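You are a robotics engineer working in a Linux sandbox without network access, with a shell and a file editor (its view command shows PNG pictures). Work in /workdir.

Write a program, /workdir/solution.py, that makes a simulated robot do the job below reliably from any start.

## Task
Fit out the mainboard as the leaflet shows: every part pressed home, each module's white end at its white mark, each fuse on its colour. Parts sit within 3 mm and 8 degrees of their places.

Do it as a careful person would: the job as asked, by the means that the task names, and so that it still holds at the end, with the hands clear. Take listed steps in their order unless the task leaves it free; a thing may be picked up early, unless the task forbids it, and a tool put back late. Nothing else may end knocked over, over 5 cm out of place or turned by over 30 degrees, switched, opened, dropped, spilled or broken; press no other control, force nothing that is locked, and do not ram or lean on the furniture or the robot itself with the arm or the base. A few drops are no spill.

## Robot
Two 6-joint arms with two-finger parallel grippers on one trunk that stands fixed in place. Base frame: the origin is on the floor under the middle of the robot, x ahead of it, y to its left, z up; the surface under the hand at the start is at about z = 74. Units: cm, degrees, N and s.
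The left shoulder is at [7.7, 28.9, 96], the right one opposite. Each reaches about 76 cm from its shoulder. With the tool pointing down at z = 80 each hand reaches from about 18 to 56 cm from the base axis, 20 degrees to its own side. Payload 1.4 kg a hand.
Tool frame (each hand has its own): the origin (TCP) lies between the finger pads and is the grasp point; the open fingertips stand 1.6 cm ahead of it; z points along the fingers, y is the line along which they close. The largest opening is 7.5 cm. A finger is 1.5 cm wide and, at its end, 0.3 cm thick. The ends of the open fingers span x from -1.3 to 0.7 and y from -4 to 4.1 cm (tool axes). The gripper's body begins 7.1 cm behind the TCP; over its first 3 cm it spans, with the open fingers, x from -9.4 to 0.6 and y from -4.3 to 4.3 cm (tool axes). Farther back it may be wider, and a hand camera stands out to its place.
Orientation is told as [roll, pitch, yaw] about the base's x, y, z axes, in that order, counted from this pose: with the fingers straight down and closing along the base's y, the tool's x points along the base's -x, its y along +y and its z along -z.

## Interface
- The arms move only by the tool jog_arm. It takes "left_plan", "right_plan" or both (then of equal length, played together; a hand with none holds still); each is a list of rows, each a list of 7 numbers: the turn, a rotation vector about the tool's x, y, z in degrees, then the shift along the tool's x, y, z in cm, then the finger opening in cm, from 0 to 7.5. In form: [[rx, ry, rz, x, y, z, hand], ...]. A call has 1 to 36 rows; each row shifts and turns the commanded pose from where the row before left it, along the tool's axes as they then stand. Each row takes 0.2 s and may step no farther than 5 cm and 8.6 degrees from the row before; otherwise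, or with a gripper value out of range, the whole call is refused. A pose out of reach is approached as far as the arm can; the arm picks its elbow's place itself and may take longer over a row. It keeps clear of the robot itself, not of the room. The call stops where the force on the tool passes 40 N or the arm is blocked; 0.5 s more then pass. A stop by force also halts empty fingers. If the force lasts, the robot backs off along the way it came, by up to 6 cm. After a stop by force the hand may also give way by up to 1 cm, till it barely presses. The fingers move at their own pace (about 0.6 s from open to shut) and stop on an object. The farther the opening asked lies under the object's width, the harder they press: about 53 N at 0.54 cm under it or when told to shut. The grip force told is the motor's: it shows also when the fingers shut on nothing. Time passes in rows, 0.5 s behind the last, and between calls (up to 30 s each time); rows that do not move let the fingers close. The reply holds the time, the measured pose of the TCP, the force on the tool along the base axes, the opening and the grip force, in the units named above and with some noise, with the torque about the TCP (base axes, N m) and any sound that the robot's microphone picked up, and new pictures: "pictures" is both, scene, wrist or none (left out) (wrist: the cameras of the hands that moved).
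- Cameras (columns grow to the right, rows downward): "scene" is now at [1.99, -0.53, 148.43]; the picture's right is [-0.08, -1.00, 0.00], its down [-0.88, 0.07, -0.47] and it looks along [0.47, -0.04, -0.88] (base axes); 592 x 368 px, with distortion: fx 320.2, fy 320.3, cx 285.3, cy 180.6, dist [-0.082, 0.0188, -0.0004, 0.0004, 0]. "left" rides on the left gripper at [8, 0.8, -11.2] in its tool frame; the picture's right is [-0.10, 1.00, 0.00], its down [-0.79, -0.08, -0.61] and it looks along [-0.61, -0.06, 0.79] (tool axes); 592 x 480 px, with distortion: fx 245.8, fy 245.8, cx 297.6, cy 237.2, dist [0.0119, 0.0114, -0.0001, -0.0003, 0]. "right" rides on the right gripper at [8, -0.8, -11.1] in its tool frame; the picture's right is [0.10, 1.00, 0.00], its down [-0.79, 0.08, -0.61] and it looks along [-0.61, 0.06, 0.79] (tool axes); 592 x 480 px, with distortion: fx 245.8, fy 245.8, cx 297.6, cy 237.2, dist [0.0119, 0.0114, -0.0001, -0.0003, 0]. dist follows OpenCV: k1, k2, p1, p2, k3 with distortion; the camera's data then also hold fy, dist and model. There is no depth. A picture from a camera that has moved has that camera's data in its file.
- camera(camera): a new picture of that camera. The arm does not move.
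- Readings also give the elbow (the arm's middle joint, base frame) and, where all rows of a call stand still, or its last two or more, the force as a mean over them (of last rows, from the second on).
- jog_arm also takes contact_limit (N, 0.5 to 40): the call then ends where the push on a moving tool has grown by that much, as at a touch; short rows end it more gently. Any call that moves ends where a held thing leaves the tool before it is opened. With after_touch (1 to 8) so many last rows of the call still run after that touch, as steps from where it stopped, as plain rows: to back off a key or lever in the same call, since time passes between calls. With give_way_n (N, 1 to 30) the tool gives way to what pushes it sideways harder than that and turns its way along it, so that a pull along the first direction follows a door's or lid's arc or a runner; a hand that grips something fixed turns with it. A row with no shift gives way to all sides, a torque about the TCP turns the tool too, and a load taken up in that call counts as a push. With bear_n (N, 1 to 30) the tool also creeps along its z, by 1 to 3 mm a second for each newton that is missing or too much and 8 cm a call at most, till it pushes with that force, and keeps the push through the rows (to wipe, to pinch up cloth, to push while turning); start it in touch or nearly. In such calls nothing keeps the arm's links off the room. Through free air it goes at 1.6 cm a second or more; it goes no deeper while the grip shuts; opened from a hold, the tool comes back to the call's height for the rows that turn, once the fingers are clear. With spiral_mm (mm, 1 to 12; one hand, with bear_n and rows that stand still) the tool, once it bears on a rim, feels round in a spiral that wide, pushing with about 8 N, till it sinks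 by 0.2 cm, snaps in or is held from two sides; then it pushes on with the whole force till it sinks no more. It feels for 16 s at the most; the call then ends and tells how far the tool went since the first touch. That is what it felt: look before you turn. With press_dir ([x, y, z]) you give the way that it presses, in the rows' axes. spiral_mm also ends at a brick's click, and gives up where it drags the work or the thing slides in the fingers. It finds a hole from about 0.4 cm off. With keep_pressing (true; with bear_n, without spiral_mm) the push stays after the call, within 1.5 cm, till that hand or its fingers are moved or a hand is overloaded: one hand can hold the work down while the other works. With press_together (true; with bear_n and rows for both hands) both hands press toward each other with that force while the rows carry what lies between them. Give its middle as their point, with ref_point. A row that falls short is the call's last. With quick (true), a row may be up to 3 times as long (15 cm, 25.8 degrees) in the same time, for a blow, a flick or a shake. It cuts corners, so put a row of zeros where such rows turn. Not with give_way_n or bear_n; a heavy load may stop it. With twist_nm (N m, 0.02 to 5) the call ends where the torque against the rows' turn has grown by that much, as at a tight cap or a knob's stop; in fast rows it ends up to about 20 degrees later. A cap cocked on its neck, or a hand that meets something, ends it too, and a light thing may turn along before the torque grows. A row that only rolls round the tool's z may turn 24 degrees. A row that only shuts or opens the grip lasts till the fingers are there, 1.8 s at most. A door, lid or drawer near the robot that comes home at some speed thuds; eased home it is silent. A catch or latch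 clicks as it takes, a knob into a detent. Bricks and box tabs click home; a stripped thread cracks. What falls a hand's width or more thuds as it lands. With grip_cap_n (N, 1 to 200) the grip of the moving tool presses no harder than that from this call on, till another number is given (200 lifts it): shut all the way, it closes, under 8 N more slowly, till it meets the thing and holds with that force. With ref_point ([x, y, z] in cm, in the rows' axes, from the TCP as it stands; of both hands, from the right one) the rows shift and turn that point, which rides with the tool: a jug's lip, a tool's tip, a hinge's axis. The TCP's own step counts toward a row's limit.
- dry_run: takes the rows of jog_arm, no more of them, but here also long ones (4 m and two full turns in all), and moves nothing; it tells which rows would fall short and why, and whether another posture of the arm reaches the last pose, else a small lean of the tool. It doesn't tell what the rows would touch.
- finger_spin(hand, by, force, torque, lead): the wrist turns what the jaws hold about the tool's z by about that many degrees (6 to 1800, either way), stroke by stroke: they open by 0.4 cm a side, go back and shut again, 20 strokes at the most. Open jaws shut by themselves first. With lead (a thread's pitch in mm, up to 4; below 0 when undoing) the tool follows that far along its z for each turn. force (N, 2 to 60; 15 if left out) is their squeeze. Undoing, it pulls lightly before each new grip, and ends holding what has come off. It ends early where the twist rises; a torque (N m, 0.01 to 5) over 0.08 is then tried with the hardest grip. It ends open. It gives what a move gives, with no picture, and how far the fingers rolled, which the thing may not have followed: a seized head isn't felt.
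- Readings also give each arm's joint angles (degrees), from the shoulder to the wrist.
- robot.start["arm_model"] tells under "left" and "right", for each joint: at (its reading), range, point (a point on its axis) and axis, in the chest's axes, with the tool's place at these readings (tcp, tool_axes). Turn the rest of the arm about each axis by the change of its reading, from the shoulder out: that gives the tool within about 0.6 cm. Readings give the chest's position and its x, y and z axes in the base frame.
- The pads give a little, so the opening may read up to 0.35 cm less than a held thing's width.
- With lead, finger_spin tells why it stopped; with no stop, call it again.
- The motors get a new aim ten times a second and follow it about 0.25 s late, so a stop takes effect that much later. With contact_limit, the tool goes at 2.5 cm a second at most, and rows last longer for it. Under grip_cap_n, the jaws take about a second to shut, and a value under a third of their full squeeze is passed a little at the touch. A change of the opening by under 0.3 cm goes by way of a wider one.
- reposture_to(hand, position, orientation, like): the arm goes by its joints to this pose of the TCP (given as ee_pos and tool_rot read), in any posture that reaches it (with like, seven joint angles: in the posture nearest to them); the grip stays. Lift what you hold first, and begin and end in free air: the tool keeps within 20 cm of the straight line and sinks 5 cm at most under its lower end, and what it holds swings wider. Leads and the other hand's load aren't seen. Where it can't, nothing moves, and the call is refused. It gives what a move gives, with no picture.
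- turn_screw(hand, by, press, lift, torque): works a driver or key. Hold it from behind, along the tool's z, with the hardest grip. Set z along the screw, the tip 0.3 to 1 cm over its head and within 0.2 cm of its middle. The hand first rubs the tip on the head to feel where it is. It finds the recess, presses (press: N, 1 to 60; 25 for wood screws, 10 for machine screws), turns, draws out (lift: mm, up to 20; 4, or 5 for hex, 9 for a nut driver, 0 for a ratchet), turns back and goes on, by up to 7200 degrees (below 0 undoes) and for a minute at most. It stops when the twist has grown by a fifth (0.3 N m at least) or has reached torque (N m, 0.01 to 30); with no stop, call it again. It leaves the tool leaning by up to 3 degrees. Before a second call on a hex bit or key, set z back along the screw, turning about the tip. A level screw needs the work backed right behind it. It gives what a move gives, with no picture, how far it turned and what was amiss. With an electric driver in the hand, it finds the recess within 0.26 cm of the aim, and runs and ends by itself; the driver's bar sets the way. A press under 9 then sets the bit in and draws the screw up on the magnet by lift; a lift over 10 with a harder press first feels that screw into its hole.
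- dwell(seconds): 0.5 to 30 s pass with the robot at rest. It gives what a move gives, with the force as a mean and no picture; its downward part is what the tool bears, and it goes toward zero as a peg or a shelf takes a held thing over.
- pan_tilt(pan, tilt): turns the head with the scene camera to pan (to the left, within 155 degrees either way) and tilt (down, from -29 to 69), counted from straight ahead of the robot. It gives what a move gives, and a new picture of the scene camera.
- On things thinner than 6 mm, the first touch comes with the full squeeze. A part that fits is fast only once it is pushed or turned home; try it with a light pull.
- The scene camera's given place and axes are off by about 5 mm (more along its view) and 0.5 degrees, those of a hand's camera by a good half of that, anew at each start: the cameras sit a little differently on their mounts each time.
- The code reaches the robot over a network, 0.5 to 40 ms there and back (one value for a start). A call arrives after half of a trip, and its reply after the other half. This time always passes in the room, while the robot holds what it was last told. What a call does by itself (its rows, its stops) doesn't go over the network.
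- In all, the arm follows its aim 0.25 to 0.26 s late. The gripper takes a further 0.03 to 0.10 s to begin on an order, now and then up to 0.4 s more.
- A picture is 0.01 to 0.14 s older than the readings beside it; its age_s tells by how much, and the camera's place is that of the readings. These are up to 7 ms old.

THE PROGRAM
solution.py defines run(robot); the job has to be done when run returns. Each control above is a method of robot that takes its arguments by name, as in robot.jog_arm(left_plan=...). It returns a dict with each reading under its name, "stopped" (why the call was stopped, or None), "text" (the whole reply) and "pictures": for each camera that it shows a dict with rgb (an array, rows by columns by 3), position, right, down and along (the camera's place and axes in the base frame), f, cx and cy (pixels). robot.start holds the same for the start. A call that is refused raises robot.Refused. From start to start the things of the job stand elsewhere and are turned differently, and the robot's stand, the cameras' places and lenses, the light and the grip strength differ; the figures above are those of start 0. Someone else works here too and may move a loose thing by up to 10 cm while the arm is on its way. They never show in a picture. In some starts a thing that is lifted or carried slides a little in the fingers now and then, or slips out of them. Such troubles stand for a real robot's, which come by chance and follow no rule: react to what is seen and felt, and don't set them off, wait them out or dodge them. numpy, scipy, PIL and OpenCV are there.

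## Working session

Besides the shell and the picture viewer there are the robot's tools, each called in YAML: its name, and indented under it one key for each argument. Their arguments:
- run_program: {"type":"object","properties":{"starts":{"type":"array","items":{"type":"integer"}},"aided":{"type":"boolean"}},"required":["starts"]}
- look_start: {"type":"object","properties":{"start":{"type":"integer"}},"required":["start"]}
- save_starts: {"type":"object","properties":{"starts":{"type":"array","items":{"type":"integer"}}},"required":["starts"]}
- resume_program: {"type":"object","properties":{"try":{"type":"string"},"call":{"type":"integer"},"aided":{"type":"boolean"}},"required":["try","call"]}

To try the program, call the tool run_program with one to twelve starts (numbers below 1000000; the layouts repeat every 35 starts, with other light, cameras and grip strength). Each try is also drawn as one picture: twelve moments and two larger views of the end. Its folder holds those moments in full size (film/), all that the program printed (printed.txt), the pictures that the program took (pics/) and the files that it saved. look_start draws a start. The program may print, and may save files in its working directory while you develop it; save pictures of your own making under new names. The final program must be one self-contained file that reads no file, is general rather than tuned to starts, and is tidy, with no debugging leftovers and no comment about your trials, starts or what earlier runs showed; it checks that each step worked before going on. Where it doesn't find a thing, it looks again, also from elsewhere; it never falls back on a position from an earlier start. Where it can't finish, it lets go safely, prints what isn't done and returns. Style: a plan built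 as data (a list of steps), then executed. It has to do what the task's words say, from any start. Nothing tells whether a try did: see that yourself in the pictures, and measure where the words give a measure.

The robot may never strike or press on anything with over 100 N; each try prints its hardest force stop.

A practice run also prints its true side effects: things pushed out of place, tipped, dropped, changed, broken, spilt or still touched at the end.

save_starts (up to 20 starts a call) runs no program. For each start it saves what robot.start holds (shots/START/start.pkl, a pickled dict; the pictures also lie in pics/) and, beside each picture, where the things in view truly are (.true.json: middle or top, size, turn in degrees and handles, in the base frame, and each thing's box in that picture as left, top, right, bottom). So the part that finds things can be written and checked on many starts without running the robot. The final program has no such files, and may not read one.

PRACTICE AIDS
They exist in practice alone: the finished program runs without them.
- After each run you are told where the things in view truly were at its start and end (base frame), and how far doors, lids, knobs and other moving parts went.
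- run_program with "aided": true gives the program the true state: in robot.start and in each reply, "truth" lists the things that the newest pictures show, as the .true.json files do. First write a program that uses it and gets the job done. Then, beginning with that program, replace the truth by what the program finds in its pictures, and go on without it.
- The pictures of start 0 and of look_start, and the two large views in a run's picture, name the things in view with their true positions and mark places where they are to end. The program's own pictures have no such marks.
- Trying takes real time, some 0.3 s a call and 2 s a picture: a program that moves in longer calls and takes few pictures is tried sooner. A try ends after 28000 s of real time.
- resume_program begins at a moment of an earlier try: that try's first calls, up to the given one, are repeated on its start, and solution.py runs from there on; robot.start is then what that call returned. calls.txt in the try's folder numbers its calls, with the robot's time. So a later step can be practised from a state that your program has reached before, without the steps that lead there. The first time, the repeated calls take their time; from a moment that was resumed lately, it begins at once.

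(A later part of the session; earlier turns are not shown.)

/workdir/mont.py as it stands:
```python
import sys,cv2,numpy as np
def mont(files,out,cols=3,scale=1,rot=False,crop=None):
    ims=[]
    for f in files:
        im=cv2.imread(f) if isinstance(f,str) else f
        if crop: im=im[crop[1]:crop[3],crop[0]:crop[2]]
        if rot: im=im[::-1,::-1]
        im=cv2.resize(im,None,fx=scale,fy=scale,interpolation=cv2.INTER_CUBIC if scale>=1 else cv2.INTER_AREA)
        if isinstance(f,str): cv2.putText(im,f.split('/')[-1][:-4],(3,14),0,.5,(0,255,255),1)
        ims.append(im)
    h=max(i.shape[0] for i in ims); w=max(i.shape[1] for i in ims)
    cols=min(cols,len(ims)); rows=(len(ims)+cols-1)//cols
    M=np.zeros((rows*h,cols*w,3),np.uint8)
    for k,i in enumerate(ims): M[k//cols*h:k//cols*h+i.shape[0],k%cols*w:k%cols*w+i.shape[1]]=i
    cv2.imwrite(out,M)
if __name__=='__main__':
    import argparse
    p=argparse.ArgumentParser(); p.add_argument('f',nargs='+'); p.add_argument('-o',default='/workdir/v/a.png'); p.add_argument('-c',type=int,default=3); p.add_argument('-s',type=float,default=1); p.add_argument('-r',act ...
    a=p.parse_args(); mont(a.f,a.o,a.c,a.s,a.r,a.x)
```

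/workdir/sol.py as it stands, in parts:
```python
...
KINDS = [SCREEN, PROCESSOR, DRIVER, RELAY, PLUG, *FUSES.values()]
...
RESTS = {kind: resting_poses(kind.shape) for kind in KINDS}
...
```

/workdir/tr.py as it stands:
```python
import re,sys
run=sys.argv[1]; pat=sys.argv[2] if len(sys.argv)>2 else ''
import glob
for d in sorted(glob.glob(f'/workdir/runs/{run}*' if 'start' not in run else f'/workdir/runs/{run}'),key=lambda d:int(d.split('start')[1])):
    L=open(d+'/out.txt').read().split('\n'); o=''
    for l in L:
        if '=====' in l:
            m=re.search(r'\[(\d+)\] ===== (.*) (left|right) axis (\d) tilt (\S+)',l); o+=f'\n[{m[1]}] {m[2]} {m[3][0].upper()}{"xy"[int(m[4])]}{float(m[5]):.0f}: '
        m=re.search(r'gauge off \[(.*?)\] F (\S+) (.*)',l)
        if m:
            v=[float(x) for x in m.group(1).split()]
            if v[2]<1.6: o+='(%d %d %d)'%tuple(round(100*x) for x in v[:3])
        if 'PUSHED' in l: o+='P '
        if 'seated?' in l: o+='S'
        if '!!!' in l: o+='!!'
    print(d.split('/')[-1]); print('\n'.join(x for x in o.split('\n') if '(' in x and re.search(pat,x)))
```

run_program:
  starts: [1,2,11,12,22,29,30,20]
  aided: true

```text
start 1: the program ran to its end; ended at 1576 s after 738 calls; force stops 0; side effects: none; picture: runs/033_start1/film.png
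truly, at the start (base frame, cm): processor module middle [48.6, 23.5, 74.7], turned -113.0 degrees; screen module middle [48.3, 14.7, 74.7], turned 86.0 degrees; driver module middle [26.9, 17.2, 75.1], turned -116.0 degrees; driver module middle [28.0, 24.6, 75.1], turned -88.0 degrees; driver module middle [31.2, 10.9, 75.1], turned 141.0 degrees; driver module middle [34.4, 16.3, 75.1], turned -81.0 degrees; driver module middle [52.6, 14.8, 75.1], turned 156.0 degrees; blue relay middle [39.2, -14.5, 75.1], turned 7.0 degrees; blue relay middle [48.5, -24.9, 75.1], turned -44.0 degrees; red fuse middle [28.7, 1.2, 74.2], turned -162.0 degrees; blue fuse middle [27.9, -12.6, 74.2], turned -47.0 degrees; yellow fuse middle [21.2, 2.9, 74.4], turned -2.0 degrees; terminal plug middle [31.0, -6.4, 75.0], turned -27.0 degrees; terminal plug middle [31.6, -20.0, 75.0], turned 87.0 degrees; terminal plug middle [56.0, -4.3, 75.0], turned 84.0 degrees; terminal plug middle [55.6, 2.3, 75.0], turned 100.0 degrees
truly, at the end (base frame, cm): processor module middle [48.6, 23.5, 74.7], turned -113.0 degrees; screen module middle [48.3, 14.7, 74.7], turned 86.0 degrees; driver module middle [26.9, 17.2, 75.1], turned -116.0 degrees; driver module middle [28.0, 24.6, 75.1], turned -88.0 degrees; driver module middle [31.2, 10.9, 75.1], turned 141.0 degrees; driver module middle [34.4, 16.3, 75.1], turned -81.0 degrees; driver module middle [52.6, 14.8, 75.1], turned 156.0 degrees; blue relay middle [39.2, -14.5, 75.1], turned 7.0 degrees; blue relay middle [48.5, -24.9, 75.1], turned -44.0 degrees; red fuse middle [39.0, -3.9, 76.5], turned 90.0 degrees; blue fuse middle [39.0, -6.2, 76.6], turned 90.0 degrees; yellow fuse middle [22.5, 46.7, 74.2], turned -30.0 degrees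; terminal plug middle [31.0, -6.4, 75.0], turned -27.0 degrees; terminal plug middle [31.6, -20.0, 75.0], turned 87.0 degrees; terminal plug middle [56.0, -4.3, 75.0], turned 84.0 degrees; terminal plug middle [55.6, 2.3, 75.0], turned 100.0 degrees
red fuse: something new lies in the way
blue fuse: the blue fuse does not enter its socket
yellow fuse: the yellow fuse is not in the hand
yellow fuse: the fingers do not get down beside the yellow fuse
yellow fuse: the yellow fuse is not in the hand
yellow fuse: the yellow fuse is no longer where it was
yellow fuse: the yellow fuse is not in its socket
yellow fuse: it sits wrongly
yellow fuse: the yellow fuse is not in its socket
yellow fuse: it sits wrongly
yellow fuse: it sits wrongly
yellow fuse: the yellow fuse is no longer where it was
yellow fuse: it sits wrongly
yellow fuse: the yellow fuse is not in its socket
yellow fuse: it sits wrongly
yellow fuse: it sits wrongly
giving up on the yellow fuse
Not done: yellow fuse

start 2: the program ran to its end; ended at 592 s after 269 calls; force stops 0; side effects: none; picture: runs/033_start2/film.png
truly, at the start (base frame, cm): processor module middle [54.9, 25.4, 74.7], turned 24.0 degrees; screen module middle [60.1, 23.1, 74.7], turned -166.0 degrees; driver module middle [31.7, 6.9, 75.1], turned -7.0 degrees; driver module middle [30.5, 26.4, 75.1], turned -104.0 degrees; driver module middle [49.3, 24.1, 75.1], turned 56.0 degrees; driver module middle [39.3, 27.7, 75.1], turned -111.0 degrees; driver module middle [41.8, 20.4, 75.1], turned 2.0 degrees; blue relay middle [37.3, -5.3, 75.1], turned 68.0 degrees; blue relay middle [60.8, -11.0, 75.1], turned 120.0 degrees; red fuse middle [27.1, 5.1, 74.2], turned 139.0 degrees; blue fuse middle [26.5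, -8.1, 74.2], turned 68.0 degrees; yellow fuse middle [30.7, 18.4, 74.6], turned -109.0 degrees; terminal plug middle [52.9, -6.5, 75.0], turned -29.0 degrees; terminal plug middle [31.9, -2.4, 75.0], turned -103.0 degrees; terminal plug middle [60.2, -0.5, 75.0], turned -125.0 degrees; terminal plug middle [34.3, -11.6, 75.0], turned -117.0 degrees
truly, at the end (base frame, cm): processor module middle [54.9, 25.4, 74.7], turned 24.0 degrees; screen module middle [60.1, 23.1, 74.7], turned -166.0 degrees; driver module middle [31.7, 6.9, 75.1], turned -7.0 degrees; driver module middle [30.5, 26.4, 75.1], turned -104.0 degrees; driver module middle [49.3, 24.1, 75.1], turned 56.0 degrees; driver module middle [39.3, 27.7, 75.1], turned -111.0 degrees; driver module middle [41.8, 20.4, 75.1], turned 2.0 degrees; blue relay middle [37.3, -5.3, 75.1], turned 68.0 degrees; blue relay middle [60.8, -11.0, 75.1], turned 120.0 degrees; red fuse middle [44.0, 1.1, 76.6], turned -88.0 degrees; blue fuse middle [44.0, -1.2, 76.6], turned 90.0 degrees; yellow fuse middle [44.0, -3.5, 76.5], turned 90.0 degrees; terminal plug middle [52.9, -6.5, 75.0], turned -29.0 degrees; terminal plug middle [31.9, -2.4, 75.0], turned -103.0 degrees; terminal plug middle [60.2, -0.5, 75.0], turned -125.0 degrees; terminal plug middle [34.3, -11.6, 75.0], turned -117.0 degrees
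yellow fuse: the yellow fuse is no longer where it was
yellow fuse: the yellow fuse is not in the hand
yellow fuse: the yellow fuse is not in the hand
The mainboard is fitted out.

start 11: the program ran to its end; ended at 381 s after 200 calls; force stops 0; side effects: none; picture: runs/033_start11/film.png
truly, at the start (base frame, cm): processor module middle [53.1, 21.6, 74.7], turned 22.0 degrees; screen module middle [52.7, 13.4, 74.7], turned -24.0 degrees; driver module middle [28.9, 5.5, 75.1], turned 31.0 degrees; driver module middle [25.3, 14.8, 75.1], turned -87.0 degrees; driver module middle [33.2, 17.0, 75.1], turned 73.0 degrees; driver module middle [42.8, 20.9, 75.1], turned 53.0 degrees; driver module middle [39.8, 9.7, 75.1], turned 97.0 degrees; blue relay middle [22.3, -30.8, 75.1], turned 28.0 degrees; blue relay middle [46.1, -16.7, 75.1], turned 48.0 degrees; red fuse middle [25.7, -14.0, 74.2], turned 112.0 degrees; blue fuse middle [21.3, 1.1, 74.2], turned -124.0 degrees; yellow fuse middle [30.8, -4.4, 75.5], turned -93.0 degrees; terminal plug middle [25.2, -3.6, 75.0], turned -9.0 degrees; terminal plug middle [24.4, -18.0, 75.0], turned 104.0 degrees; terminal plug middle [55.7, 1.1, 75.0], turned 108.0 degrees; terminal plug middle [39.4, -20.2, 75.0], turned 47.0 degrees
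truly, at the end (base frame, cm): processor module middle [53.1, 21.6, 74.7], turned 22.0 degrees; screen module middle [52.7, 13.4, 74.7], turned -24.0 degrees; driver module middle [28.9, 5.5, 75.1], turned 31.0 degrees; driver module middle [25.3, 14.8, 75.1], turned -87.0 degrees; driver module middle [33.2, 17.0, 75.1], turned 73.0 degrees; driver module middle [42.8, 20.9, 75.1], turned 53.0 degrees; driver module middle [39.8, 9.7, 75.1], turned 97.0 degrees; blue relay middle [22.3, -30.8, 75.1], turned 28.0 degrees; blue relay middle [46.1, -16.7, 75.1], turned 48.0 degrees; red fuse middle [39.0, -8.9, 76.5], turned 90.0 degrees; blue fuse middle [39.0, -11.2, 76.6], turned 91.0 degrees; yellow fuse middle [39.0, -13.5, 76.5], turned -90.0 degrees; terminal plug middle [25.2, -3.6, 75.0], turned -9.0 degrees; terminal plug middle [24.4, -18.0, 75.0], turned 104.0 degrees; terminal plug middle [55.7, 1.1, 75.0], turned 108.0 degrees; terminal plug middle [39.4, -20.2, 75.0], turned 47.0 degrees
The mainboard is fitted out.

start 12: the program ran to its end; ended at 476 s after 250 calls; force stops 0; side effects: none; picture: runs/033_start12/film.png
truly, at the start (base frame, cm): processor module middle [45.0, 14.8, 74.7], turned -64.0 degrees; screen module middle [55.5, 12.1, 74.7], turned -169.0 degrees; driver module middle [30.5, -1.9, 75.1], turned -81.0 degrees; driver module middle [23.1, 8.5, 75.1], turned 54.0 degrees; driver module middle [36.2, 11.4, 75.1], turned 131.0 degrees; driver module middle [38.6, 17.1, 75.1], turned -65.0 degrees; driver module middle [55.7, 5.5, 75.1], turned 86.0 degrees; blue relay middle [27.3, -17.6, 75.1], turned 31.0 degrees; blue relay middle [40.4, 10.1, 75.1], turned -164.0 degrees; red fuse middle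 [32.4, -28.0, 74.2], turned -136.0 degrees; blue fuse middle [22.4, -15.0, 74.2], turned -115.0 degrees; yellow fuse middle [24.4, -2.2, 75.0], turned -109.0 degrees; terminal plug middle [54.7, -36.0, 75.0], turned -161.0 degrees; terminal plug middle [56.1, -5.6, 75.0], turned -132.0 degrees; terminal plug middle [42.5, -20.0, 75.0], turned 19.0 degrees; terminal plug middle [32.3, -14.5, 75.0], turned -115.0 degrees
truly, at the end (base frame, cm): processor module middle [45.0, 14.8, 74.7], turned -64.0 degrees; screen module middle [55.5, 12.1, 74.7], turned -169.0 degrees; driver module middle [30.5, -1.9, 75.1], turned -81.0 degrees; driver module middle [23.1, 8.5, 75.1], turned 54.0 degrees; driver module middle [36.2, 11.4, 75.1], turned 131.0 degrees; driver module middle [38.6, 17.1, 75.1], turned -65.0 degrees; driver module middle [55.7, 5.5, 75.1], turned 86.0 degrees; blue relay middle [22.7, -14.6, 75.1], turned 42.0 degrees; blue relay middle [40.4, 10.1, 75.1], turned -164.0 degrees; blue fuse middle [39.0, -11.2, 76.5], turned 90.0 degrees; yellow fuse middle [39.0, -13.5, 76.5], turned 90.0 degrees; terminal plug middle [54.7, -36.0, 75.0], turned -161.0 degrees; terminal plug middle [56.1, -5.6, 75.0], turned -132.0 degrees; terminal plug middle [43.2, -20.0, 75.0], turned 20.0 degrees; terminal plug middle [32.3, -14.5, 75.0], turned -115.0 degrees; terminal plug middle [36.1, -22.9, 75.0], turned -26.0 degrees
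blue fuse: something new lies in the way
The mainboard is fitted out.

start 22: the program ran to its end; ended at 1113 s after 469 calls; force stops 0; side effects: none; picture: runs/033_start22/film.png
truly, at the start (base frame, cm): processor module middle [46.2, 29.9, 74.7], turned -87.0 degrees; screen module middle [52.4, 11.3, 74.7], turned -96.0 degrees; driver module middle [24.0, 7.9, 75.1], turned 84.0 degrees; driver module middle [23.5, 27.6, 75.1], turned 23.0 degrees; driver module middle [32.7, 18.2, 75.1], turned -15.0 degrees; driver module middle [26.0, 17.6, 75.1], turned -71.0 degrees; driver module middle [46.9, 21.4, 75.1], turned 173.0 degrees; blue relay middle [39.9, -12.9, 75.1], turned 176.0 degrees; blue relay middle [32.4, -15.3, 75.1], turned -168.0 degrees; red fuse middle [21.1, -7.2, 74.4], turned 89.0 degrees; blue fuse middle [26.7, -10.3, 74.2], turned -178.0 degrees; yellow fuse middle [18.6, 7.9, 74.2], turned -106.0 degrees; terminal plug middle [19.0, -12.2, 75.0], turned -166.0 degrees; terminal plug middle [48.8, -20.2, 75.0], turned -48.0 degrees; terminal plug middle [25.9, -14.0, 75.0], turned 88.0 degrees; terminal plug middle [46.2, -13.4, 75.0], turned -107.0 degrees
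truly, at the end (base frame, cm): processor module middle [46.2, 29.9, 74.7], turned -87.0 degrees; screen module middle [52.4, 11.3, 74.7], turned -96.0 degrees; driver module middle [24.0, 7.9, 75.1], turned 84.0 degrees; driver module middle [23.5, 27.6, 75.1], turned 23.0 degrees; driver module middle [32.7, 18.2, 75.1], turned -15.0 degrees; driver module middle [26.0, 17.6, 75.1], turned -71.0 degrees; driver module middle [46.9, 21.4, 75.1], turned 173.0 degrees; blue relay middle [39.9, -12.9, 75.1], turned 176.0 degrees; blue relay middle [32.4, -15.3, 75.1], turned -168.0 degrees; red fuse middle [34.9, 26.1, 74.9], turned 0.0 degrees; blue fuse middle [34.0, -1.2, 76.5], turned 90.0 degrees; yellow fuse middle [34.0, -3.5, 76.6], turned 92.0 degrees; terminal plug middle [19.0, -12.2, 75.0], turned -166.0 degrees; terminal plug middle [48.8, -20.2, 75.0], turned -48.0 degrees; terminal plug middle [25.9, -14.0, 75.0], turned 88.0 degrees; terminal plug middle [46.2, -13.4, 75.0], turned -107.0 degrees
red fuse: stopped in row 3 (right hand): the held thing left the tool; the commanded pose is now the measured one
red fuse: the red fuse is no longer where it was
red fuse: it sits wrongly
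red fuse: the red fuse is no longer where it was
red fuse: the red fuse is not in its socket
red fuse: it sits wrongly
red fuse: the red fuse is no longer where it was
red fuse: the red fuse is no longer where it was
yellow fuse: the yellow fuse is not in the hand
The mainboard is fitted out.

start 29: the program ran to its end; ended at 387 s after 183 calls; force stops 0; side effects: none; picture: runs/033_start29/film.png
truly, at the start (base frame, cm): processor module middle [62.5, 24.6, 74.7], turned 161.0 degrees; screen module middle [70.6, 18.7, 74.7], turned -32.0 degrees; driver module middle [43.0, 15.1, 75.1], turned 50.0 degrees; driver module middle [47.2, 23.3, 75.1], turned -73.0 degrees; driver module middle [51.2, 14.9, 75.1], turned 40.0 degrees; driver module middle [52.2, 24.7, 75.1], turned -10.0 degrees; driver module middle [61.7, 16.8, 75.1], turned -31.0 degrees; blue relay middle [42.7, -7.2, 75.1], turned 36.0 degrees; blue relay middle [46.9, 8.2, 75.1], turned 103.0 degrees; red fuse middle [36.2, -1.5, 74.2], turned 151.0 degrees; blue fuse middle [53.2, -14.7, 74.2], turned -169.0 degrees; yellow fuse middle [41.4, -0.2, 74.6], turned -93.0 degrees; terminal plug middle [58.8, -17.9, 75.0], turned -179.0 degrees; terminal plug middle [47.8, -7.2, 75.0], turned -92.0 degrees; terminal plug middle [52.4, 18.9, 75.0], turned -82.0 degrees; terminal plug middle [44.6, -15.8, 75.0], turned -140.0 degrees
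truly, at the end (base frame, cm): processor module middle [62.5, 24.6, 74.7], turned 161.0 degrees; screen module middle [70.6, 18.7, 74.7], turned -32.0 degrees; driver module middle [43.0, 15.1, 75.1], turned 50.0 degrees; driver module middle [47.2, 23.3, 75.1], turned -73.0 degrees; driver module middle [51.2, 14.9, 75.1], turned 40.0 degrees; driver module middle [52.2, 24.7, 75.1], turned -10.0 degrees; driver module middle [61.7, 16.8, 75.1], turned -31.0 degrees; blue relay middle [42.7, -7.2, 75.1], turned 36.0 degrees; blue relay middle [46.9, 8.2, 75.1], turned 103.0 degrees; red fuse middle [54.0, -3.9, 76.5], turned 90.0 degrees; yellow fuse middle [54.0, -8.5, 76.5], turned 91.0 degrees; terminal plug middle [58.8, -17.9, 75.0], turned -179.0 degrees; terminal plug middle [47.8, -7.2, 75.0], turned -92.0 degrees; terminal plug middle [52.4, 18.9, 75.0], turned -82.0 degrees; terminal plug middle [44.6, -15.8, 75.0], turned -140.0 degrees; terminal plug middle [72.6, 2.3, 75.0], turned 92.0 degrees
The mainboard is fitted out.

start 30: the program ran to its end; ended at 367 s after 194 calls; force stops 0; side effects: none; picture: runs/033_start30/film.png
truly, at the start (base frame, cm): processor module middle [43.9, 25.7, 74.7], turned 103.0 degrees; screen module middle [54.4, 10.7, 74.7], turned 69.0 degrees; driver module middle [32.0, 8.5, 75.1], turned 170.0 degrees; driver module middle [32.4, 18.1, 75.1], turned -148.0 degrees; driver module middle [46.8, 17.2, 75.1], turned 92.0 degrees; driver module middle [53.6, 20.9, 75.1], turned 49.0 degrees; driver module middle [38.9, 15.9, 75.1], turned -164.0 degrees; blue relay middle [21.8, -19.9, 75.1], turned 162.0 degrees; blue relay middle [29.8, -17.1, 75.1], turned 151.0 degrees;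 red fuse middle [37.8, -17.8, 74.2], turned -24.0 degrees; blue fuse middle [26.0, -5.4, 74.2], turned 68.0 degrees; yellow fuse middle [25.9, 6.4, 75.5], turned -93.0 degrees; terminal plug middle [30.2, 13.9, 75.0], turned -80.0 degrees; terminal plug middle [42.9, -26.2, 75.0], turned 90.0 degrees; terminal plug middle [24.3, -12.6, 75.0], turned -143.0 degrees; terminal plug middle [43.9, -19.6, 75.0], turned 156.0 degrees
truly, at the end (base frame, cm): processor module middle [43.9, 25.7, 74.7], turned 103.0 degrees; screen module middle [54.4, 10.7, 74.7], turned 69.0 degrees; driver module middle [32.0, 8.5, 75.1], turned 170.0 degrees; driver module middle [32.4, 18.1, 75.1], turned -148.0 degrees; driver module middle [46.8, 17.2, 75.1], turned 92.0 degrees; driver module middle [53.6, 20.9, 75.1], turned 49.0 degrees; driver module middle [38.9, 15.9, 75.1], turned -164.0 degrees; blue relay middle [21.8, -19.9, 75.1], turned 162.0 degrees; blue relay middle [29.8, -17.1, 75.1], turned 151.0 degrees; red fuse middle [39.0, -3.9, 76.5], turned 90.0 degrees; yellow fuse middle [39.0, -8.5, 76.6], turned -90.0 degrees; terminal plug middle [30.2, 13.9, 75.0], turned -80.0 degrees; terminal plug middle [42.9, -26.2, 75.0], turned 90.0 degrees; terminal plug middle [24.3, -12.6, 75.0], turned -143.0 degrees; terminal plug middle [43.9, -19.6, 75.0], turned 156.0 degrees; terminal plug middle [31.0, -4.0, 75.0], turned 134.0 degrees
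The mainboard is fitted out.

start 20: the program ran to its end; ended at 476 s after 234 calls; force stops 0; side effects: none; picture: runs/033_start20/film.png
truly, at the start (base frame, cm): processor module middle [54.1, 25.7, 74.7], turned -176.0 degrees; screen module middle [54.1, 17.6, 74.7], turned 27.0 degrees; driver module middle [40.5, 20.6, 75.1], turned 32.0 degrees; driver module middle [40.6, 31.6, 75.1], turned -6.0 degrees; driver module middle [44.3, 25.8, 75.1], turned 97.0 degrees; driver module middle [58.2, 30.1, 75.1], turned 66.0 degrees; driver module middle [39.4, 24.9, 75.1], turned 26.0 degrees; blue relay middle [50.5, -13.8, 75.1], turned 164.0 degrees; blue relay middle [55.0, -14.2, 75.1], turned 115.0 degrees; red fuse middle [34.3, 20.1, 74.6], turned -114.0 degrees; blue fuse middle [31.1, 5.6, 74.2], turned -136.0 degrees; yellow fuse middle [26.5, 9.3, 74.2], turned -77.0 degrees; terminal plug middle [36.3, -2.7, 75.0], turned 39.0 degrees; terminal plug middle [43.9, -7.2, 75.0], turned 137.0 degrees; terminal plug middle [39.5, -19.3, 75.0], turned 30.0 degrees; terminal plug middle [30.6, -1.1, 75.0], turned -86.0 degrees
truly, at the end (base frame, cm): processor module middle [54.1, 25.7, 74.7], turned -176.0 degrees; screen module middle [54.1, 17.6, 74.7], turned 27.0 degrees; driver module middle [40.5, 20.6, 75.1], turned 32.0 degrees; driver module middle [40.6, 31.6, 75.1], turned -6.0 degrees; driver module middle [44.3, 25.8, 75.1], turned 97.0 degrees; driver module middle [58.2, 30.1, 75.1], turned 66.0 degrees; driver module middle [39.4, 24.9, 75.1], turned 26.0 degrees; blue relay middle [50.5, -13.8, 75.1], turned 164.0 degrees; blue relay middle [55.0, -14.2, 75.1], turned 115.0 degrees; red fuse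 middle [44.0, 1.1, 76.6], turned -90.0 degrees; blue fuse middle [43.9, -1.2, 76.6], turned -91.0 degrees; yellow fuse middle [44.0, -3.5, 76.5], turned -90.0 degrees; terminal plug middle [36.3, -2.7, 75.0], turned 39.0 degrees; terminal plug middle [43.9, -7.2, 75.0], turned 137.0 degrees; terminal plug middle [39.5, -19.3, 75.0], turned 30.0 degrees; terminal plug middle [30.6, -1.1, 75.0], turned -86.0 degrees
red fuse: something new lies in the way
The mainboard is fitted out.
```

```bash
cd /workdir; python3 tr.py 033 | cut -c1-300; grep -v seed runs/033_start22/out.txt | grep -v '  board' | grep -v 'still mov' | awk -F'[][]' '$2>=47 && $2<=330' | grep -v '  held' | cut -c1-190 | head -150
```

```text
033_start1
[78] red fuse Rx-45: (14 2 74)(9 1 26)P SS
[135] blue fuse Rx-45: (26 20 97)(-18 -61 24)(-14 -50 24)(3 -27 49)(9 -48 0)P (10 24 91)(-10 22 89)(-9 20 91)(-8 18 93)(7 17 94)(-20 -55 23)(-5 -52 23)(9 -29 47)(10 24 93)(-7 19 90)(-7 19 90)(-13 59 44)(-12 68 2)P !!
[208] blue fuse Rx-46: (12 -4 67)(10 -2 28)P S
033_start2
[66] red fuse Lx39: (24 2 66)(-4 12 62)(-5 12 5)P S
[117] blue fuse Rx39: (-36 -56 -15)(-10 -59 -13)(38 -2 68)(-4 14 57)(-4 16 2)P S
[242] yellow fuse Rx-45: (6 -3 91)(-2 -4 45)P S
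033_start11
[66] red fuse Rx-45: (11 16 84)(-19 -59 -3)(-18 -48 -4)(10 -21 21)(3 -20 10)P (21 23 78)(-4 23 70)(-11 19 19)P SS
[148] blue fuse Rx-43: (4 -1 84)(-11 20 30)P SS
[177] yellow fuse Ry0: (7 -1 31)(9 0 -21)P S
033_start12
[66] red fuse Rx-45: (-1 1 69)(-3 23 22)P SS
[146] blue fuse Rx-45: (6 -1 74)(4 -2 34)P SS
[201] yellow fuse Rx-45: (32 4 98)(-1 -5 82)(-2 -5 34)P SS
033_start20
[93] red fuse Lx39: (25 -26 63)(0 -14 55)(-6 -18 -2)P S
[138] blue fuse Lx39: (4 -12 54)(-6 -15 -1)P S
[184] yellow fuse Lx39: (-36 -24 29)(-36 -26 24)(15 -8 65)(-13 15 62)(-19 22 57)P (-11 19 63)(-6 19 59)(-1 19 0)P SS
033_start22
[354] blue fuse Rx39: (-2 -4 49)(-4 -1 6)P S
[439] yellow fuse Rx39: (23 24 68)(-4 -7 56)(-4 -3 2)P S
033_start29
[51] red fuse Rx-46: (40 18 68)(-4 5 58)(-6 4 2)P SS
[88] blue fuse Rx-45: (43 3 86)(-4 24 78)(-33 -46 -1)(-26 -45 -2)(-6 -25 25)(17 3 84)(-4 26 72)(-7 20 20)P SS
[146] yellow fuse Rx-45: (19 -28 36)(22 19 86)(-3 15 83)(-14 13 32)P SS
033_start30
[66] red fuse Rx-45: (32 15 86)(-2 4 76)(0 25 20)P SS
[126] blue fuse Rx-45: (14 4 64)(5 22 11)P SS
[171] yellow fuse Rx-1: (6 -9 60)(6 -11 21)P S
[49] racks [0.6  0.83 1.   0.95 0.11 0.59 0.21 0.11 0.96 0.99 0.1  0.31 0.33 0.1  0.92 0.16 0.04] [[23.3, -1.2], [23.1, -1.4], [23.1, -1.4]]
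[49] ===== red fuse right axis 0 tilt 27.51 [20.76 -6.91 74.41] 0.90 (0.5, 15, 0, 0.3) cost 23.12 stop [ 48.75 -26.79]
[52]   rack 0.99 143 [-0.1   0.03 -0.07  0.52 -0.09  0.48] 0.97
[52] hover 0.85 0.85 [-0.06  0.18 -0.08 -0.02 -0.13  0.26] [(0.85, [51.0, -87.0, -112.0])]
[52] ===== red fuse right axis 0 tilt 33.40 [20.7  -6.74 74.48] 0.90 (0.8, 0, 0.5, 0.3) cost 23.52 stop [ 48.75 -26.79]
[54]   rack 1.00 144 [ 0.14 -0.06 -0.06  0.24  0.01 -0.3 ] 0.98
[54] hover 0.86 0.86 [ 0.11 -0.07 -0.1  -0.04 -0.11  0.28] [(0.86, [51.0, -87.0, -111.0])]
[54] ===== red fuse right axis 0 tilt 27.29 [20.81 -6.81 74.38] 0.90 (0.8, 0, 1, 0.3) cost 23.87 stop [ 48.75 -26.79]
[56]   rack 1.00 146 [-0.06  0.06 -0.01  0.12  0.05  0.26] 0.98
[56] hover 0.86 0.86 [-0.04  0.05 -0.06  0.   -0.16 -0.63] [(0.86, [51.0, -87.0, -112.0])]
[58]   rack 1.00 137 [-0.07  0.1  -0.15  0.07 -0.06  0.08] 0.90
[58] look [0.86 0.86] [-0.05  0.09 -0.24 -0.2  -0.24  0.06] tips over foot 2.09 F 0.20 off [ 0.26  0.04  1.7   0.68 -0.57  0.21]
[60]   rack 0.95 132 [-0.    0.02 -0.03  0.06 -0.01 -0.03] 0.92
[60] look [0.85 0.85] [ 0.01  0.02 -0.05 -0.09 -0.26 -0.21] tips over foot 0.60 F 4.40 off [ 0.01 -0.05  0.22  0.3   0.23  0.02]
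[62]    call {} stopped in row 3 (right hand): the held thing left the tool; the commanded pose is now the measured one [] F [0.8, 0.3, 0.5]
[63] !!!!! red fuse stopped in row 3 (right hand): the held thing left the tool; the commanded pose is now the measured one
[64] scan 4 cover [0.64 0.93 1.   1.  ]
[72] racks [0.94 0.93 0.95 0.82] [[23.0, -1.1], [23.2, -1.1], [23.0, -1.0]]
[72] ===== red fuse right axis 0 tilt 30.97 [20.37 -6.2  74.41] 0.91 (0.5, 15, 0.5, 0.3) cost 29.63 stop [ 48.75 -26.79]
[74]   rack 0.99 144 [ 0.15 -0.2  -0.01  0.37 -0.13 -0.45] 0.98
[74] hover 0.87 0.87 [ 0.06  0.03 -0.07 -0.   -0.03 -0.26] [(0.87, [44.0, -90.0, -120.0])]
[74] ===== red fuse left axis 0 tilt 18.94 [20.44 -6.18 74.44] 0.91 (0.8, 45, 0, 0.3) cost 27.50 stop [35.25 24.79]
[77]   rack 1.00 138 [ 0.   -0.15  0.11 -0.2   0.05  0.25] 0.91
[77] hover 0.89 0.89 [ 0.04 -0.18  0.01 -0.1  -0.2   0.01] [(0.89, [44.0, -90.0, -120.0])]
[79]   rack 0.99 110 [-0.16 -0.08 -0.03 -0.19  0.01 -0.21] 0.71
[79] look [0.75 0.76] [-0.17 -0.06 -0.01 -0.41  0.09 -0.58] tips over foot 1.71 F 0.60 off [0.25 0.19 1.18 0.94 0.49 0.91]
[84]   rack 0.94 103 [ 0.01 -0.02  0.01 -0.12  0.1  -0.01] 0.73
[84] look [0.69 0.69] [ 0.01 -0.01  0.   -0.36  0.06  0.1 ] tips over foot 0.74 F 3.40 off [ 0.   -0.08  0.22  0.14  0.31 -0.26]
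[87]   left behind? 0.60 0.15
[87]   rack 0.99 135 [ 0.58 -0.13  0.03  0.1  -0.03 -0.92] 0.93
[90] set down 7.20 [ 0.04  0.09 -0.22  0.29  0.02 -0.04]
[93] ===== red fuse left axis 0 tilt -3.21 [34.79 25.97 74.24] 1.00 (0.8, 0, 0, 0) cost 11.55 stop [30.42 29.23]
[95] hover None 0.53 [ 1.06  0.07  0.6  36.65 83.77 36.28] [(0.53, [-70.0, -66.0, -74.0]), (0.51, [61.0, -71.0, 63.0])]
[95] !!!!! red fuse the red fuse is no longer where it was
[95] scan 5 cover [0.87 1.   1.   1.  ]
[105] racks [] []
[105] scan 3 cover [1. 1. 1. 1.]
[111] racks [] []
[111] scan 3 cover [0.88 0.97 1.   1.  ]
[117] racks [] []
[117] scan 3 cover [0.8  0.95 1.   1.  ]
[123] racks [] []
[123] scan 4 cover [1. 1. 1. 1.]
[131] racks [] []
[131] scan 4 cover [0.97 1.   1.   1.  ]
[139] racks [] []
[139] scan 3 cover [0.9  0.93 1.   1.  ]
[145] racks [] []
[150] seated? red fuse [0.43 0.36 0.53] [ 1.66  1.31 -1.43 -2.28 -0.85 -0.06] ('driver module', [24.0, 7.9, 75.1], 84.0, 0)
[150] !!!!! sits wrongly [ 1.66  1.31 -1.43 -2.28 -0.85 -0.06]
[150] scan 3 cover [1. 1. 1. 1.]
[156] racks [0.05] []
[156] ===== red fuse right axis 0 tilt -10.87 [37.01  1.41 75.68] 0.65 (0.5, 0, 0, 0.3) cost 21.96 stop [ 54.08 -24.35]
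[159] hover 0.29 0.48 [  2.43  -1.69   0.49 -92.08   7.45 -13.03] [(0.48, [-5.0, -85.0, -28.0]), (0.42, [-5.0, 4.0, 10.0]), (0.42, [-5.0, -70.0, 22.0]), (0.39, [9.0, -64.0, 12.0])]
[159] !!!!! red fuse the red fuse is no longer where it was
[159] scan 5 cover [0.93 1.   1.   1.  ]
[169] racks [0.06 0.03 0.11] []
[169] scan 10 cover [0.37 0.67 1.   1.  ]
[190] racks [0.97 0.07 0.23 0.24 0.02 0.03 0.9  0.9  0.11] [[23.5, -1.5], [23.3, -1.3], [23.5, -1.2]]
[190] scan 4 cover [1. 1. 1. 1.]
[198] racks [] []
[198] scan 4 cover [1. 1. 1. 1.]
[206] racks [] []
[206] scan 4 cover [1. 1. 1. 1.]
[214] racks [] []
[219] seated? red fuse [0.29 0.35 0.41] [ 0.21  0.3  -1.35  0.12 -3.6  -1.19] ('driver module', [24.0, 7.9, 75.1], 84.0, 0)
[222] seated? red fuse [0.39 0.35] [ 0.13 -0.04 -0.22 -0.82 -0.29  0.2 ] ('driver module', [24.0, 7.9, 75.1], 84.0, 0)
[222] !!!!! red fuse the red fuse is not in its socket
[222] scan 5 cover [0.85 0.99 1.   1.  ]
[232] racks [0.61 0.93 0.88 0.91 0.06 0.96] [[23.5, -1.3], [23.5, -1.3], [23.5, -1.4]]
[232] scan 11 cover [0.   0.59 1.   1.  ]
[255] racks [0.93 0.93 0.12 0.96 0.23 0.17] [[23.3, -1.3], [23.9, -1.5], [23.3, -1.5]]
[255] scan 3 cover [0.92 0.95 1.   1.  ]
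[262] racks [] []
[262] scan 4 cover [1. 1. 1. 1.]
[270] racks [] []
[270] scan 3 cover [0.97 0.99 1.   1.  ]
[276] racks [] []
[281] seated? red fuse [0.29 0.38 0.1 ] [ 0.06 -0.18  0.22 -1.28 -0.29  0.51] ('driver module', [24.0, 7.9, 75.1], 84.0, 0)
[284] seated? red fuse [0.42 0.37 0.31] [ 0.16 -0.03 -0.24 -0.65  0.    0.65] ('driver module', [24.0, 7.9, 75.1], 84.0, 0)
[284] !!!!! sits wrongly [ 0.16 -0.03 -0.24 -0.65  0.    0.65]
[284] ===== red fuse left axis 0 tilt -0.65 [34.05  1.23 76.07] 0.42 (0.8, 0, 0, 0) cost 3.44 stop None
[286] hover 0.44 0.44 [-0.07  0.74  0.01  0.01  0.01  2.23] [(0.47, [-2.0, -0.0, -1.0]), (0.39, [85.0, 30.0, 145.0])]
[286] !!!!! red fuse the red fuse is no longer where it was
[286] scan 5 cover [0.78 1.   1.   1.  ]
[296] racks [0.91 0.3  0.9  0.78] [[23.6, -1.4], [23.5, -1.3], [23.7, -1.3]]
[296] ===== red fuse right axis 0 tilt -11.53 [44.74  3.39 75.56] 0.66 (0.8, 0, 0.5, 0) cost 19.39 stop [ 55.58 -20.85]
[300] hover 0.35 0.52 [  -2.18   -0.05    0.15   71.5    20.69 -119.38] [(0.52, [-9.0, -5.0, 133.0]), (0.51, [17.0, -70.0, -5.0])]
[300] !!!!! red fuse the red fuse is no longer where it was
[300] scan 5 cover [0.67 0.91 1.   1.  ]
[310] racks [0.05] []
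[310] scan 3 cover [0.95 0.98 1.   1.  ]
[316] racks [] []
[319] seated? red fuse [0.33 0.37 0.3 ] [ 0.03 -0.07  0.54 -6.73  3.01 -0.54] ('driver module', [24.0, 7.9, 75.1], 84.0, 0)
[322] seated? red fuse [0.19 0.45 0.31] [ 0.02 -0.04  0.59 -6.03  0.02  0.9 ] ('driver module', [24.0, 7.9, 75.1], 84.0, 0)
[326] pressing [-0.19 -0.58 -0.57]
[328] pressing [ 0.01 -0.37 -0.7 ]
[330] pressing [ 0.02  0.06 -0.55]
```

```bash
cd /workdir; grep -v seed runs/033_start1/out.txt | grep -v '  board' | grep -v 'still mov' | awk -F'[][]' '$2>=228 && $2<=440' | grep -v '  held\|scan\|racks' | cut -c1-190 | head -90; python3 -c "
from tools import *
for k in KINDS[:6]: print(k.name,[np.round(r[2,:3],2).tolist() for r in RESTS[k]])"
```

```text
[230] gauge off [ 0.1  -0.02  0.28  3.29 -1.12  0.27] F 23.70 ('blue fuse', [39.0, -6.2, 76.5], 90.0, 3)
[230]   touch in 0.94 astray 0.03 error [ 0.02  0.03 -0.18]
[230] PUSHED blue fuse try 0 sink 0.39 z 0.28
[238] seated? blue fuse [0.58 0.56] [-0.01 -0.01  0.07  0.23  1.45  0.11] ('red fuse', [39.0, -3.9, 76.5], 90.0, 0)
[238] ===== yellow fuse right axis 0 tilt 29.55 [22.    3.4  74.47] 0.77 (0.8, 30, 0, 0.3) cost 18.78 stop [ 55.75 -17.29]
[240]   rack 1.00 145 [-0.31 -0.   -0.11  0.54  0.37  0.11] 1.00
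[240] hover 0.83 0.83 [-0.28  0.24  0.13  0.08 -0.2  -2.07] [(0.83, [85.0, -3.0, 24.0])]
[240] ===== yellow fuse right axis 0 tilt 23.58 [21.69  3.65 74.49] 0.77 (0.8, 75, 0, 0) cost 18.78 stop [25.42 -8.35]
[242]   rack 0.99 117 [-0.04 -0.09  0.03  0.52  0.12  0.04] 0.74
[242] hover 0.74 0.82 [-0.12 -0.29  0.7  -0.11 -4.6   1.65] [(0.82, [84.0, -5.0, 28.0]), (0.81, [86.0, -19.0, 34.0]), (0.8, [86.0, -10.0, 32.0]), (0.8, [89.0, -11.0, 32.0])]
[244]   rack 0.97 105 [ 0.13  0.05 -0.09  0.4   0.03  0.04] 0.69
[244] look [0.74 0.74] [ 0.06 -0.1   0.27  0.37  0.58  0.62] tips over foot 1.57 F 1.00 off [-0.04  0.09  1.16 -0.11 -0.77 -0.46]
[249]   rack 0.98 104 [-0.01  0.09 -0.06  0.21 -0.22  0.14] 0.68
[249] look [0.74 0.76] [-0.02 -0.    0.02  0.07  0.17 -0.57] tips over foot 0.79 F 7.10 off [-0.07 -0.    0.38  0.39  0.63  0.43]
[251] !!!!! yellow fuse the yellow fuse is not in the hand
[263] ===== yellow fuse right axis 0 tilt 17.48 [21.25  4.15 74.33] 0.81 (0.8, -60, 0, 0) cost 18.46 stop [25.25 -1.79]
[266]   rack 0.94 102 [-0.01 -0.28  0.1   0.19  0.06 -0.27] 0.63
[266] hover 0.74 0.86 [-0.21 -0.13  1.31  1.91 19.17  2.8 ] [(0.86, [85.0, 10.0, -10.0]), (0.85, [81.0, -22.0, 19.0]), (0.84, [83.0, -16.0, 12.0]), (0.82, [102.0, 13.0, -13.0])]
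[266] ===== yellow fuse left axis 0 tilt -46.21 [21.26  4.1  74.43] 0.81 (0.8, -60, 0, 0.15) cost 19.48 stop [30.75  7.21]
[271]   rack 0.87 129 [ 0.17 -0.21 -0.6  -0.8  -0.8  -0.02] 0.98
[271] hover 0.38 0.60 [ -0.03  -0.13  -0.47   1.21 -14.44   4.34] [(0.6, [87.0, 1.0, 5.0]), (0.58, [89.0, 2.0, 3.0]), (0.58, [57.0, -50.0, -123.0]), (0.54, [56.0, -54.0, -32.0])]
[271] ===== yellow fuse right axis 0 tilt 21.45 [21.77  4.14 74.27] 0.81 (0.8, -75, 0, 0) cost 17.04 stop [25.25 -2.29]
[275]   rack 0.90 104 [-0.07  0.27  0.23  0.25  0.05  0.08] 0.65
[275] hover 0.74 0.86 [-0.53 -0.11  1.57 15.79 20.95 -5.48] [(0.86, [102.0, 14.0, -16.0]), (0.86, [89.0, -23.0, 19.0]), (0.85, [81.0, -22.0, 17.0]), (0.84, [86.0, 12.0, -11.0])]
[275] ===== yellow fuse right axis 0 tilt -7.28 [21.18  4.12 74.73] 0.81 (0.28, 0, 0, 0) cost 15.43 stop [25.25 -1.79]
[277]   rack 0.89 108 [-0.01 -0.19  0.2   1.28  0.45  0.35] 0.75
[277] hover 0.72 0.87 [  0.05  -0.11  -0.63 -18.6  -15.72   6.27] [(0.87, [84.0, 5.0, 1.0]), (0.83, [86.0, 3.0, 2.0]), (0.83, [85.0, 2.0, 4.0]), (0.82, [155.0, 33.0, -34.0])]
[277] ===== yellow fuse right axis 0 tilt 18.17 [21.3   4.06 74.29] 0.81 (0.8, -75, 0, 0.3) cost 18.99 stop [25.25 -2.29]
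[279]   rack 0.99 111 [-0.02  0.1   0.1   0.07  0.15 -0.22] 0.68
[279] hover 0.74 0.90 [  0.    -0.08   0.95   2.28 -18.29  -5.31] [(0.9, [85.0, -14.0, 10.0]), (0.88, [89.0, 7.0, -6.0]), (0.87, [80.0, -14.0, 9.0]), (0.86, [84.0, -20.0, 14.0])]
[279] ===== yellow fuse right axis 0 tilt 10.12 [21.24  4.1  74.46] 0.81 (0.8, -60, 0, 0.15) cost 20.98 stop [25.25 -2.29]
[281]   rack 0.94 102 [-0.14  0.07  0.11  0.31  0.36  0.21] 0.58
[281] hover 0.73 0.73 [-0.07  0.11 -0.07 -0.01 -0.11  0.62] [(0.79, [82.0, 12.0, -8.0]), (0.79, [78.0, -34.0, 29.0]), (0.78, [97.0, 13.0, -11.0]), (0.76, [86.0, 5.0, -7.0])]
[283]   rack 0.73 66 [-0.11  0.06 -0.14  0.19 -0.07  0.06] 0.54
[283] look [] [0. 0. 0. 0. 0. 0.] tips over foot 1.73 F -0.20 off [ 0.08  0.04  1.32 -0.35 -0.27  0.51]
[288]   rack 0.57 52 [ 0.05  0.07 -0.1   0.03  0.06  0.01] 0.51
[288] look [] [0. 0. 0. 0. 0. 0.] tips over foot 1.02 F 10.90 off [-0.    0.14  0.61  0.21  0.02 -0.14]
[288] !!!!! yellow fuse the fingers do not get down beside the yellow fuse
[290]   halt [ 0.17 -0.09  0.31 -0.22 -0.08  0.27]
[301] ===== yellow fuse left axis 0 tilt 18.11 [21.21  4.03 74.37] 0.77 (0.8, -60, 0, 0.3) cost 18.57 stop [42.58 20.73]
[303]   rack 0.97 112 [-0.01 -0.32 -0.14 -0.74 -0.09 -0.49] 0.61
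[303] hover 0.76 0.76 [ 0.03 -0.28 -0.06  0.06 -0.11 -2.19] [(0.79, [73.0, -33.0, 27.0]), (0.77, [122.0, 4.0, -4.0]), (0.74, [77.0, -5.0, -2.0]), (0.73, [75.0, -24.0, 16.0])]
[305]   rack 0.86 74 [-0.05  0.06 -0.07 -0.58  0.04 -0.04] 0.46
[305] look [0.66 0.66] [ 0.02  0.07 -0.31  0.05  0.16 -0.15] tips over foot 2.11 F 0.90 off [ 0.07 -0.22  1.62 -0.76 -0.26  0.46]
[310]   rack 0.64 58 [ 0.08  0.06 -0.01 -0.13  0.17  0.03] 0.49
[310] look [0.61 0.62] [ 0.12 -0.01 -0.14 -0.34  0.25  1.57] tips over foot 0.86 F 7.50 off [-0.22 -0.04  0.38 -0.2   0.2  -1.53]
[312] !!!!! yellow fuse the yellow fuse is not in the hand
[323] ===== yellow fuse left axis 0 tilt 27.94 [20.67  4.87 74.26] 0.81 (0.8, 60, 0.5, 0.15) cost 17.85 stop [31.08  7.15]
[325] hover 0.73 0.73 [-0.1  -0.27 -0.02 -0.12 -0.13 -1.34] [(0.75, [86.0, 12.0, 13.0]), (0.71, [85.0, 22.0, 23.0])]
[325] ===== yellow fuse left axis 0 tilt 21.79 [20.54  4.59 74.24] 0.81 (0.8, 75, 0, 0) cost 16.96 stop [31.08  7.15]
[327] hover 0.75 0.75 [ 0.03  0.02 -0.02  0.04  0.01 -2.82] [(0.76, [86.0, 12.0, 13.0]), (0.68, [85.0, 23.0, 24.0])]
[327] ===== yellow fuse left axis 0 tilt 21.83 [20.53  4.59 74.26] 0.81 (0.8, 75, 0.5, 0.15) cost 16.71 stop [31.08  7.15]
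[329] hover 0.76 0.76 [ 0.01 -0.07  0.07  0.01  0.12 -4.43] [(0.75, [86.0, 9.0, 9.0]), (0.68, [85.0, 23.0, 24.0])]
[331] look [0.65 0.66] [-0.07 -0.    0.09  0.06  0.25 -0.43] tips over foot 1.38 F -0.60 off [0.18 0.04 1.23 0.42 0.19 0.74]
[333] look [0.6  0.59] [-0.04  0.05  0.03 -0.    0.26  0.9 ] tips over foot 0.21 F 1.00 off [ 0.19 -0.13  0.06  0.21 -0.46 -0.91]
[336]   left behind? 0.60 0.26
[339] set down 4.90 [ 0.16 -0.07 -0.05 -0.26  0.01 -0.07]
[342] ===== yellow fuse right axis 0 tilt -9.21 [30.83  5.56 74.24] 1.00 (0.8, -15, 0, 0) cost 9.38 stop [ 35.37 -14.48]
[347] hover None None None []
[347] !!!!! yellow fuse the yellow fuse is no longer where it was
[410] seated? yellow fuse [0.33 0.26 0.26] [-0.15 -0.12  0.04 -0.52 -1.13  0.16] ('blue fuse', [39.0, -6.2, 76.6], 90.0, 2)
[413] seated? yellow fuse [0.29 0.26] [-0.04  0.02 -0.2   0.07 -0.45  0.27] ('blue fuse', [39.0, -6.2, 76.6], 90.0, 2)
[413] !!!!! yellow fuse the yellow fuse is not in its socket
screen module [[0.0, 0.0, 1.0], [0.7, 0.0, 0.71], [-0.7, 0.0, 0.71], [-0.0, 0.0, -1.0]]
processor module [[0.0, 0.0, 1.0], [-0.02, 0.0, -1.0]]
driver module [[0.0, 0.0, 1.0], [0.0, 0.99, -0.11], [0.0, -0.99, -0.11], [-0.99, 0.0, -0.13], [0.88, 0.0, -0.48], [-0.0, 0.0, -1.0]]
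relay [[0.0, 0.0, 1.0], [1.0, 0.0, 0.0], [0.0, 1.0, 0.0], [0.0, -1.0, 0.0], [-1.0, 0.0, 0.0], [-0.0, 0.0, -1.0]]
terminal plug [[0.0, 0.0, 1.0], [1.0, 0.0, 0.0], [0.0, 1.0, 0.0], [0.0, -1.0, 0.0], [-1.0, 0.0, 0.0], [-0.0, 0.0, -1.0]]
red fuse [[1.0, 0.0, 0.06], [0.0, 1.0, 0.06], [0.0, -1.0, 0.06], [-1.0, 0.0, 0.06], [-0.0, 0.0, -1.0]]
```

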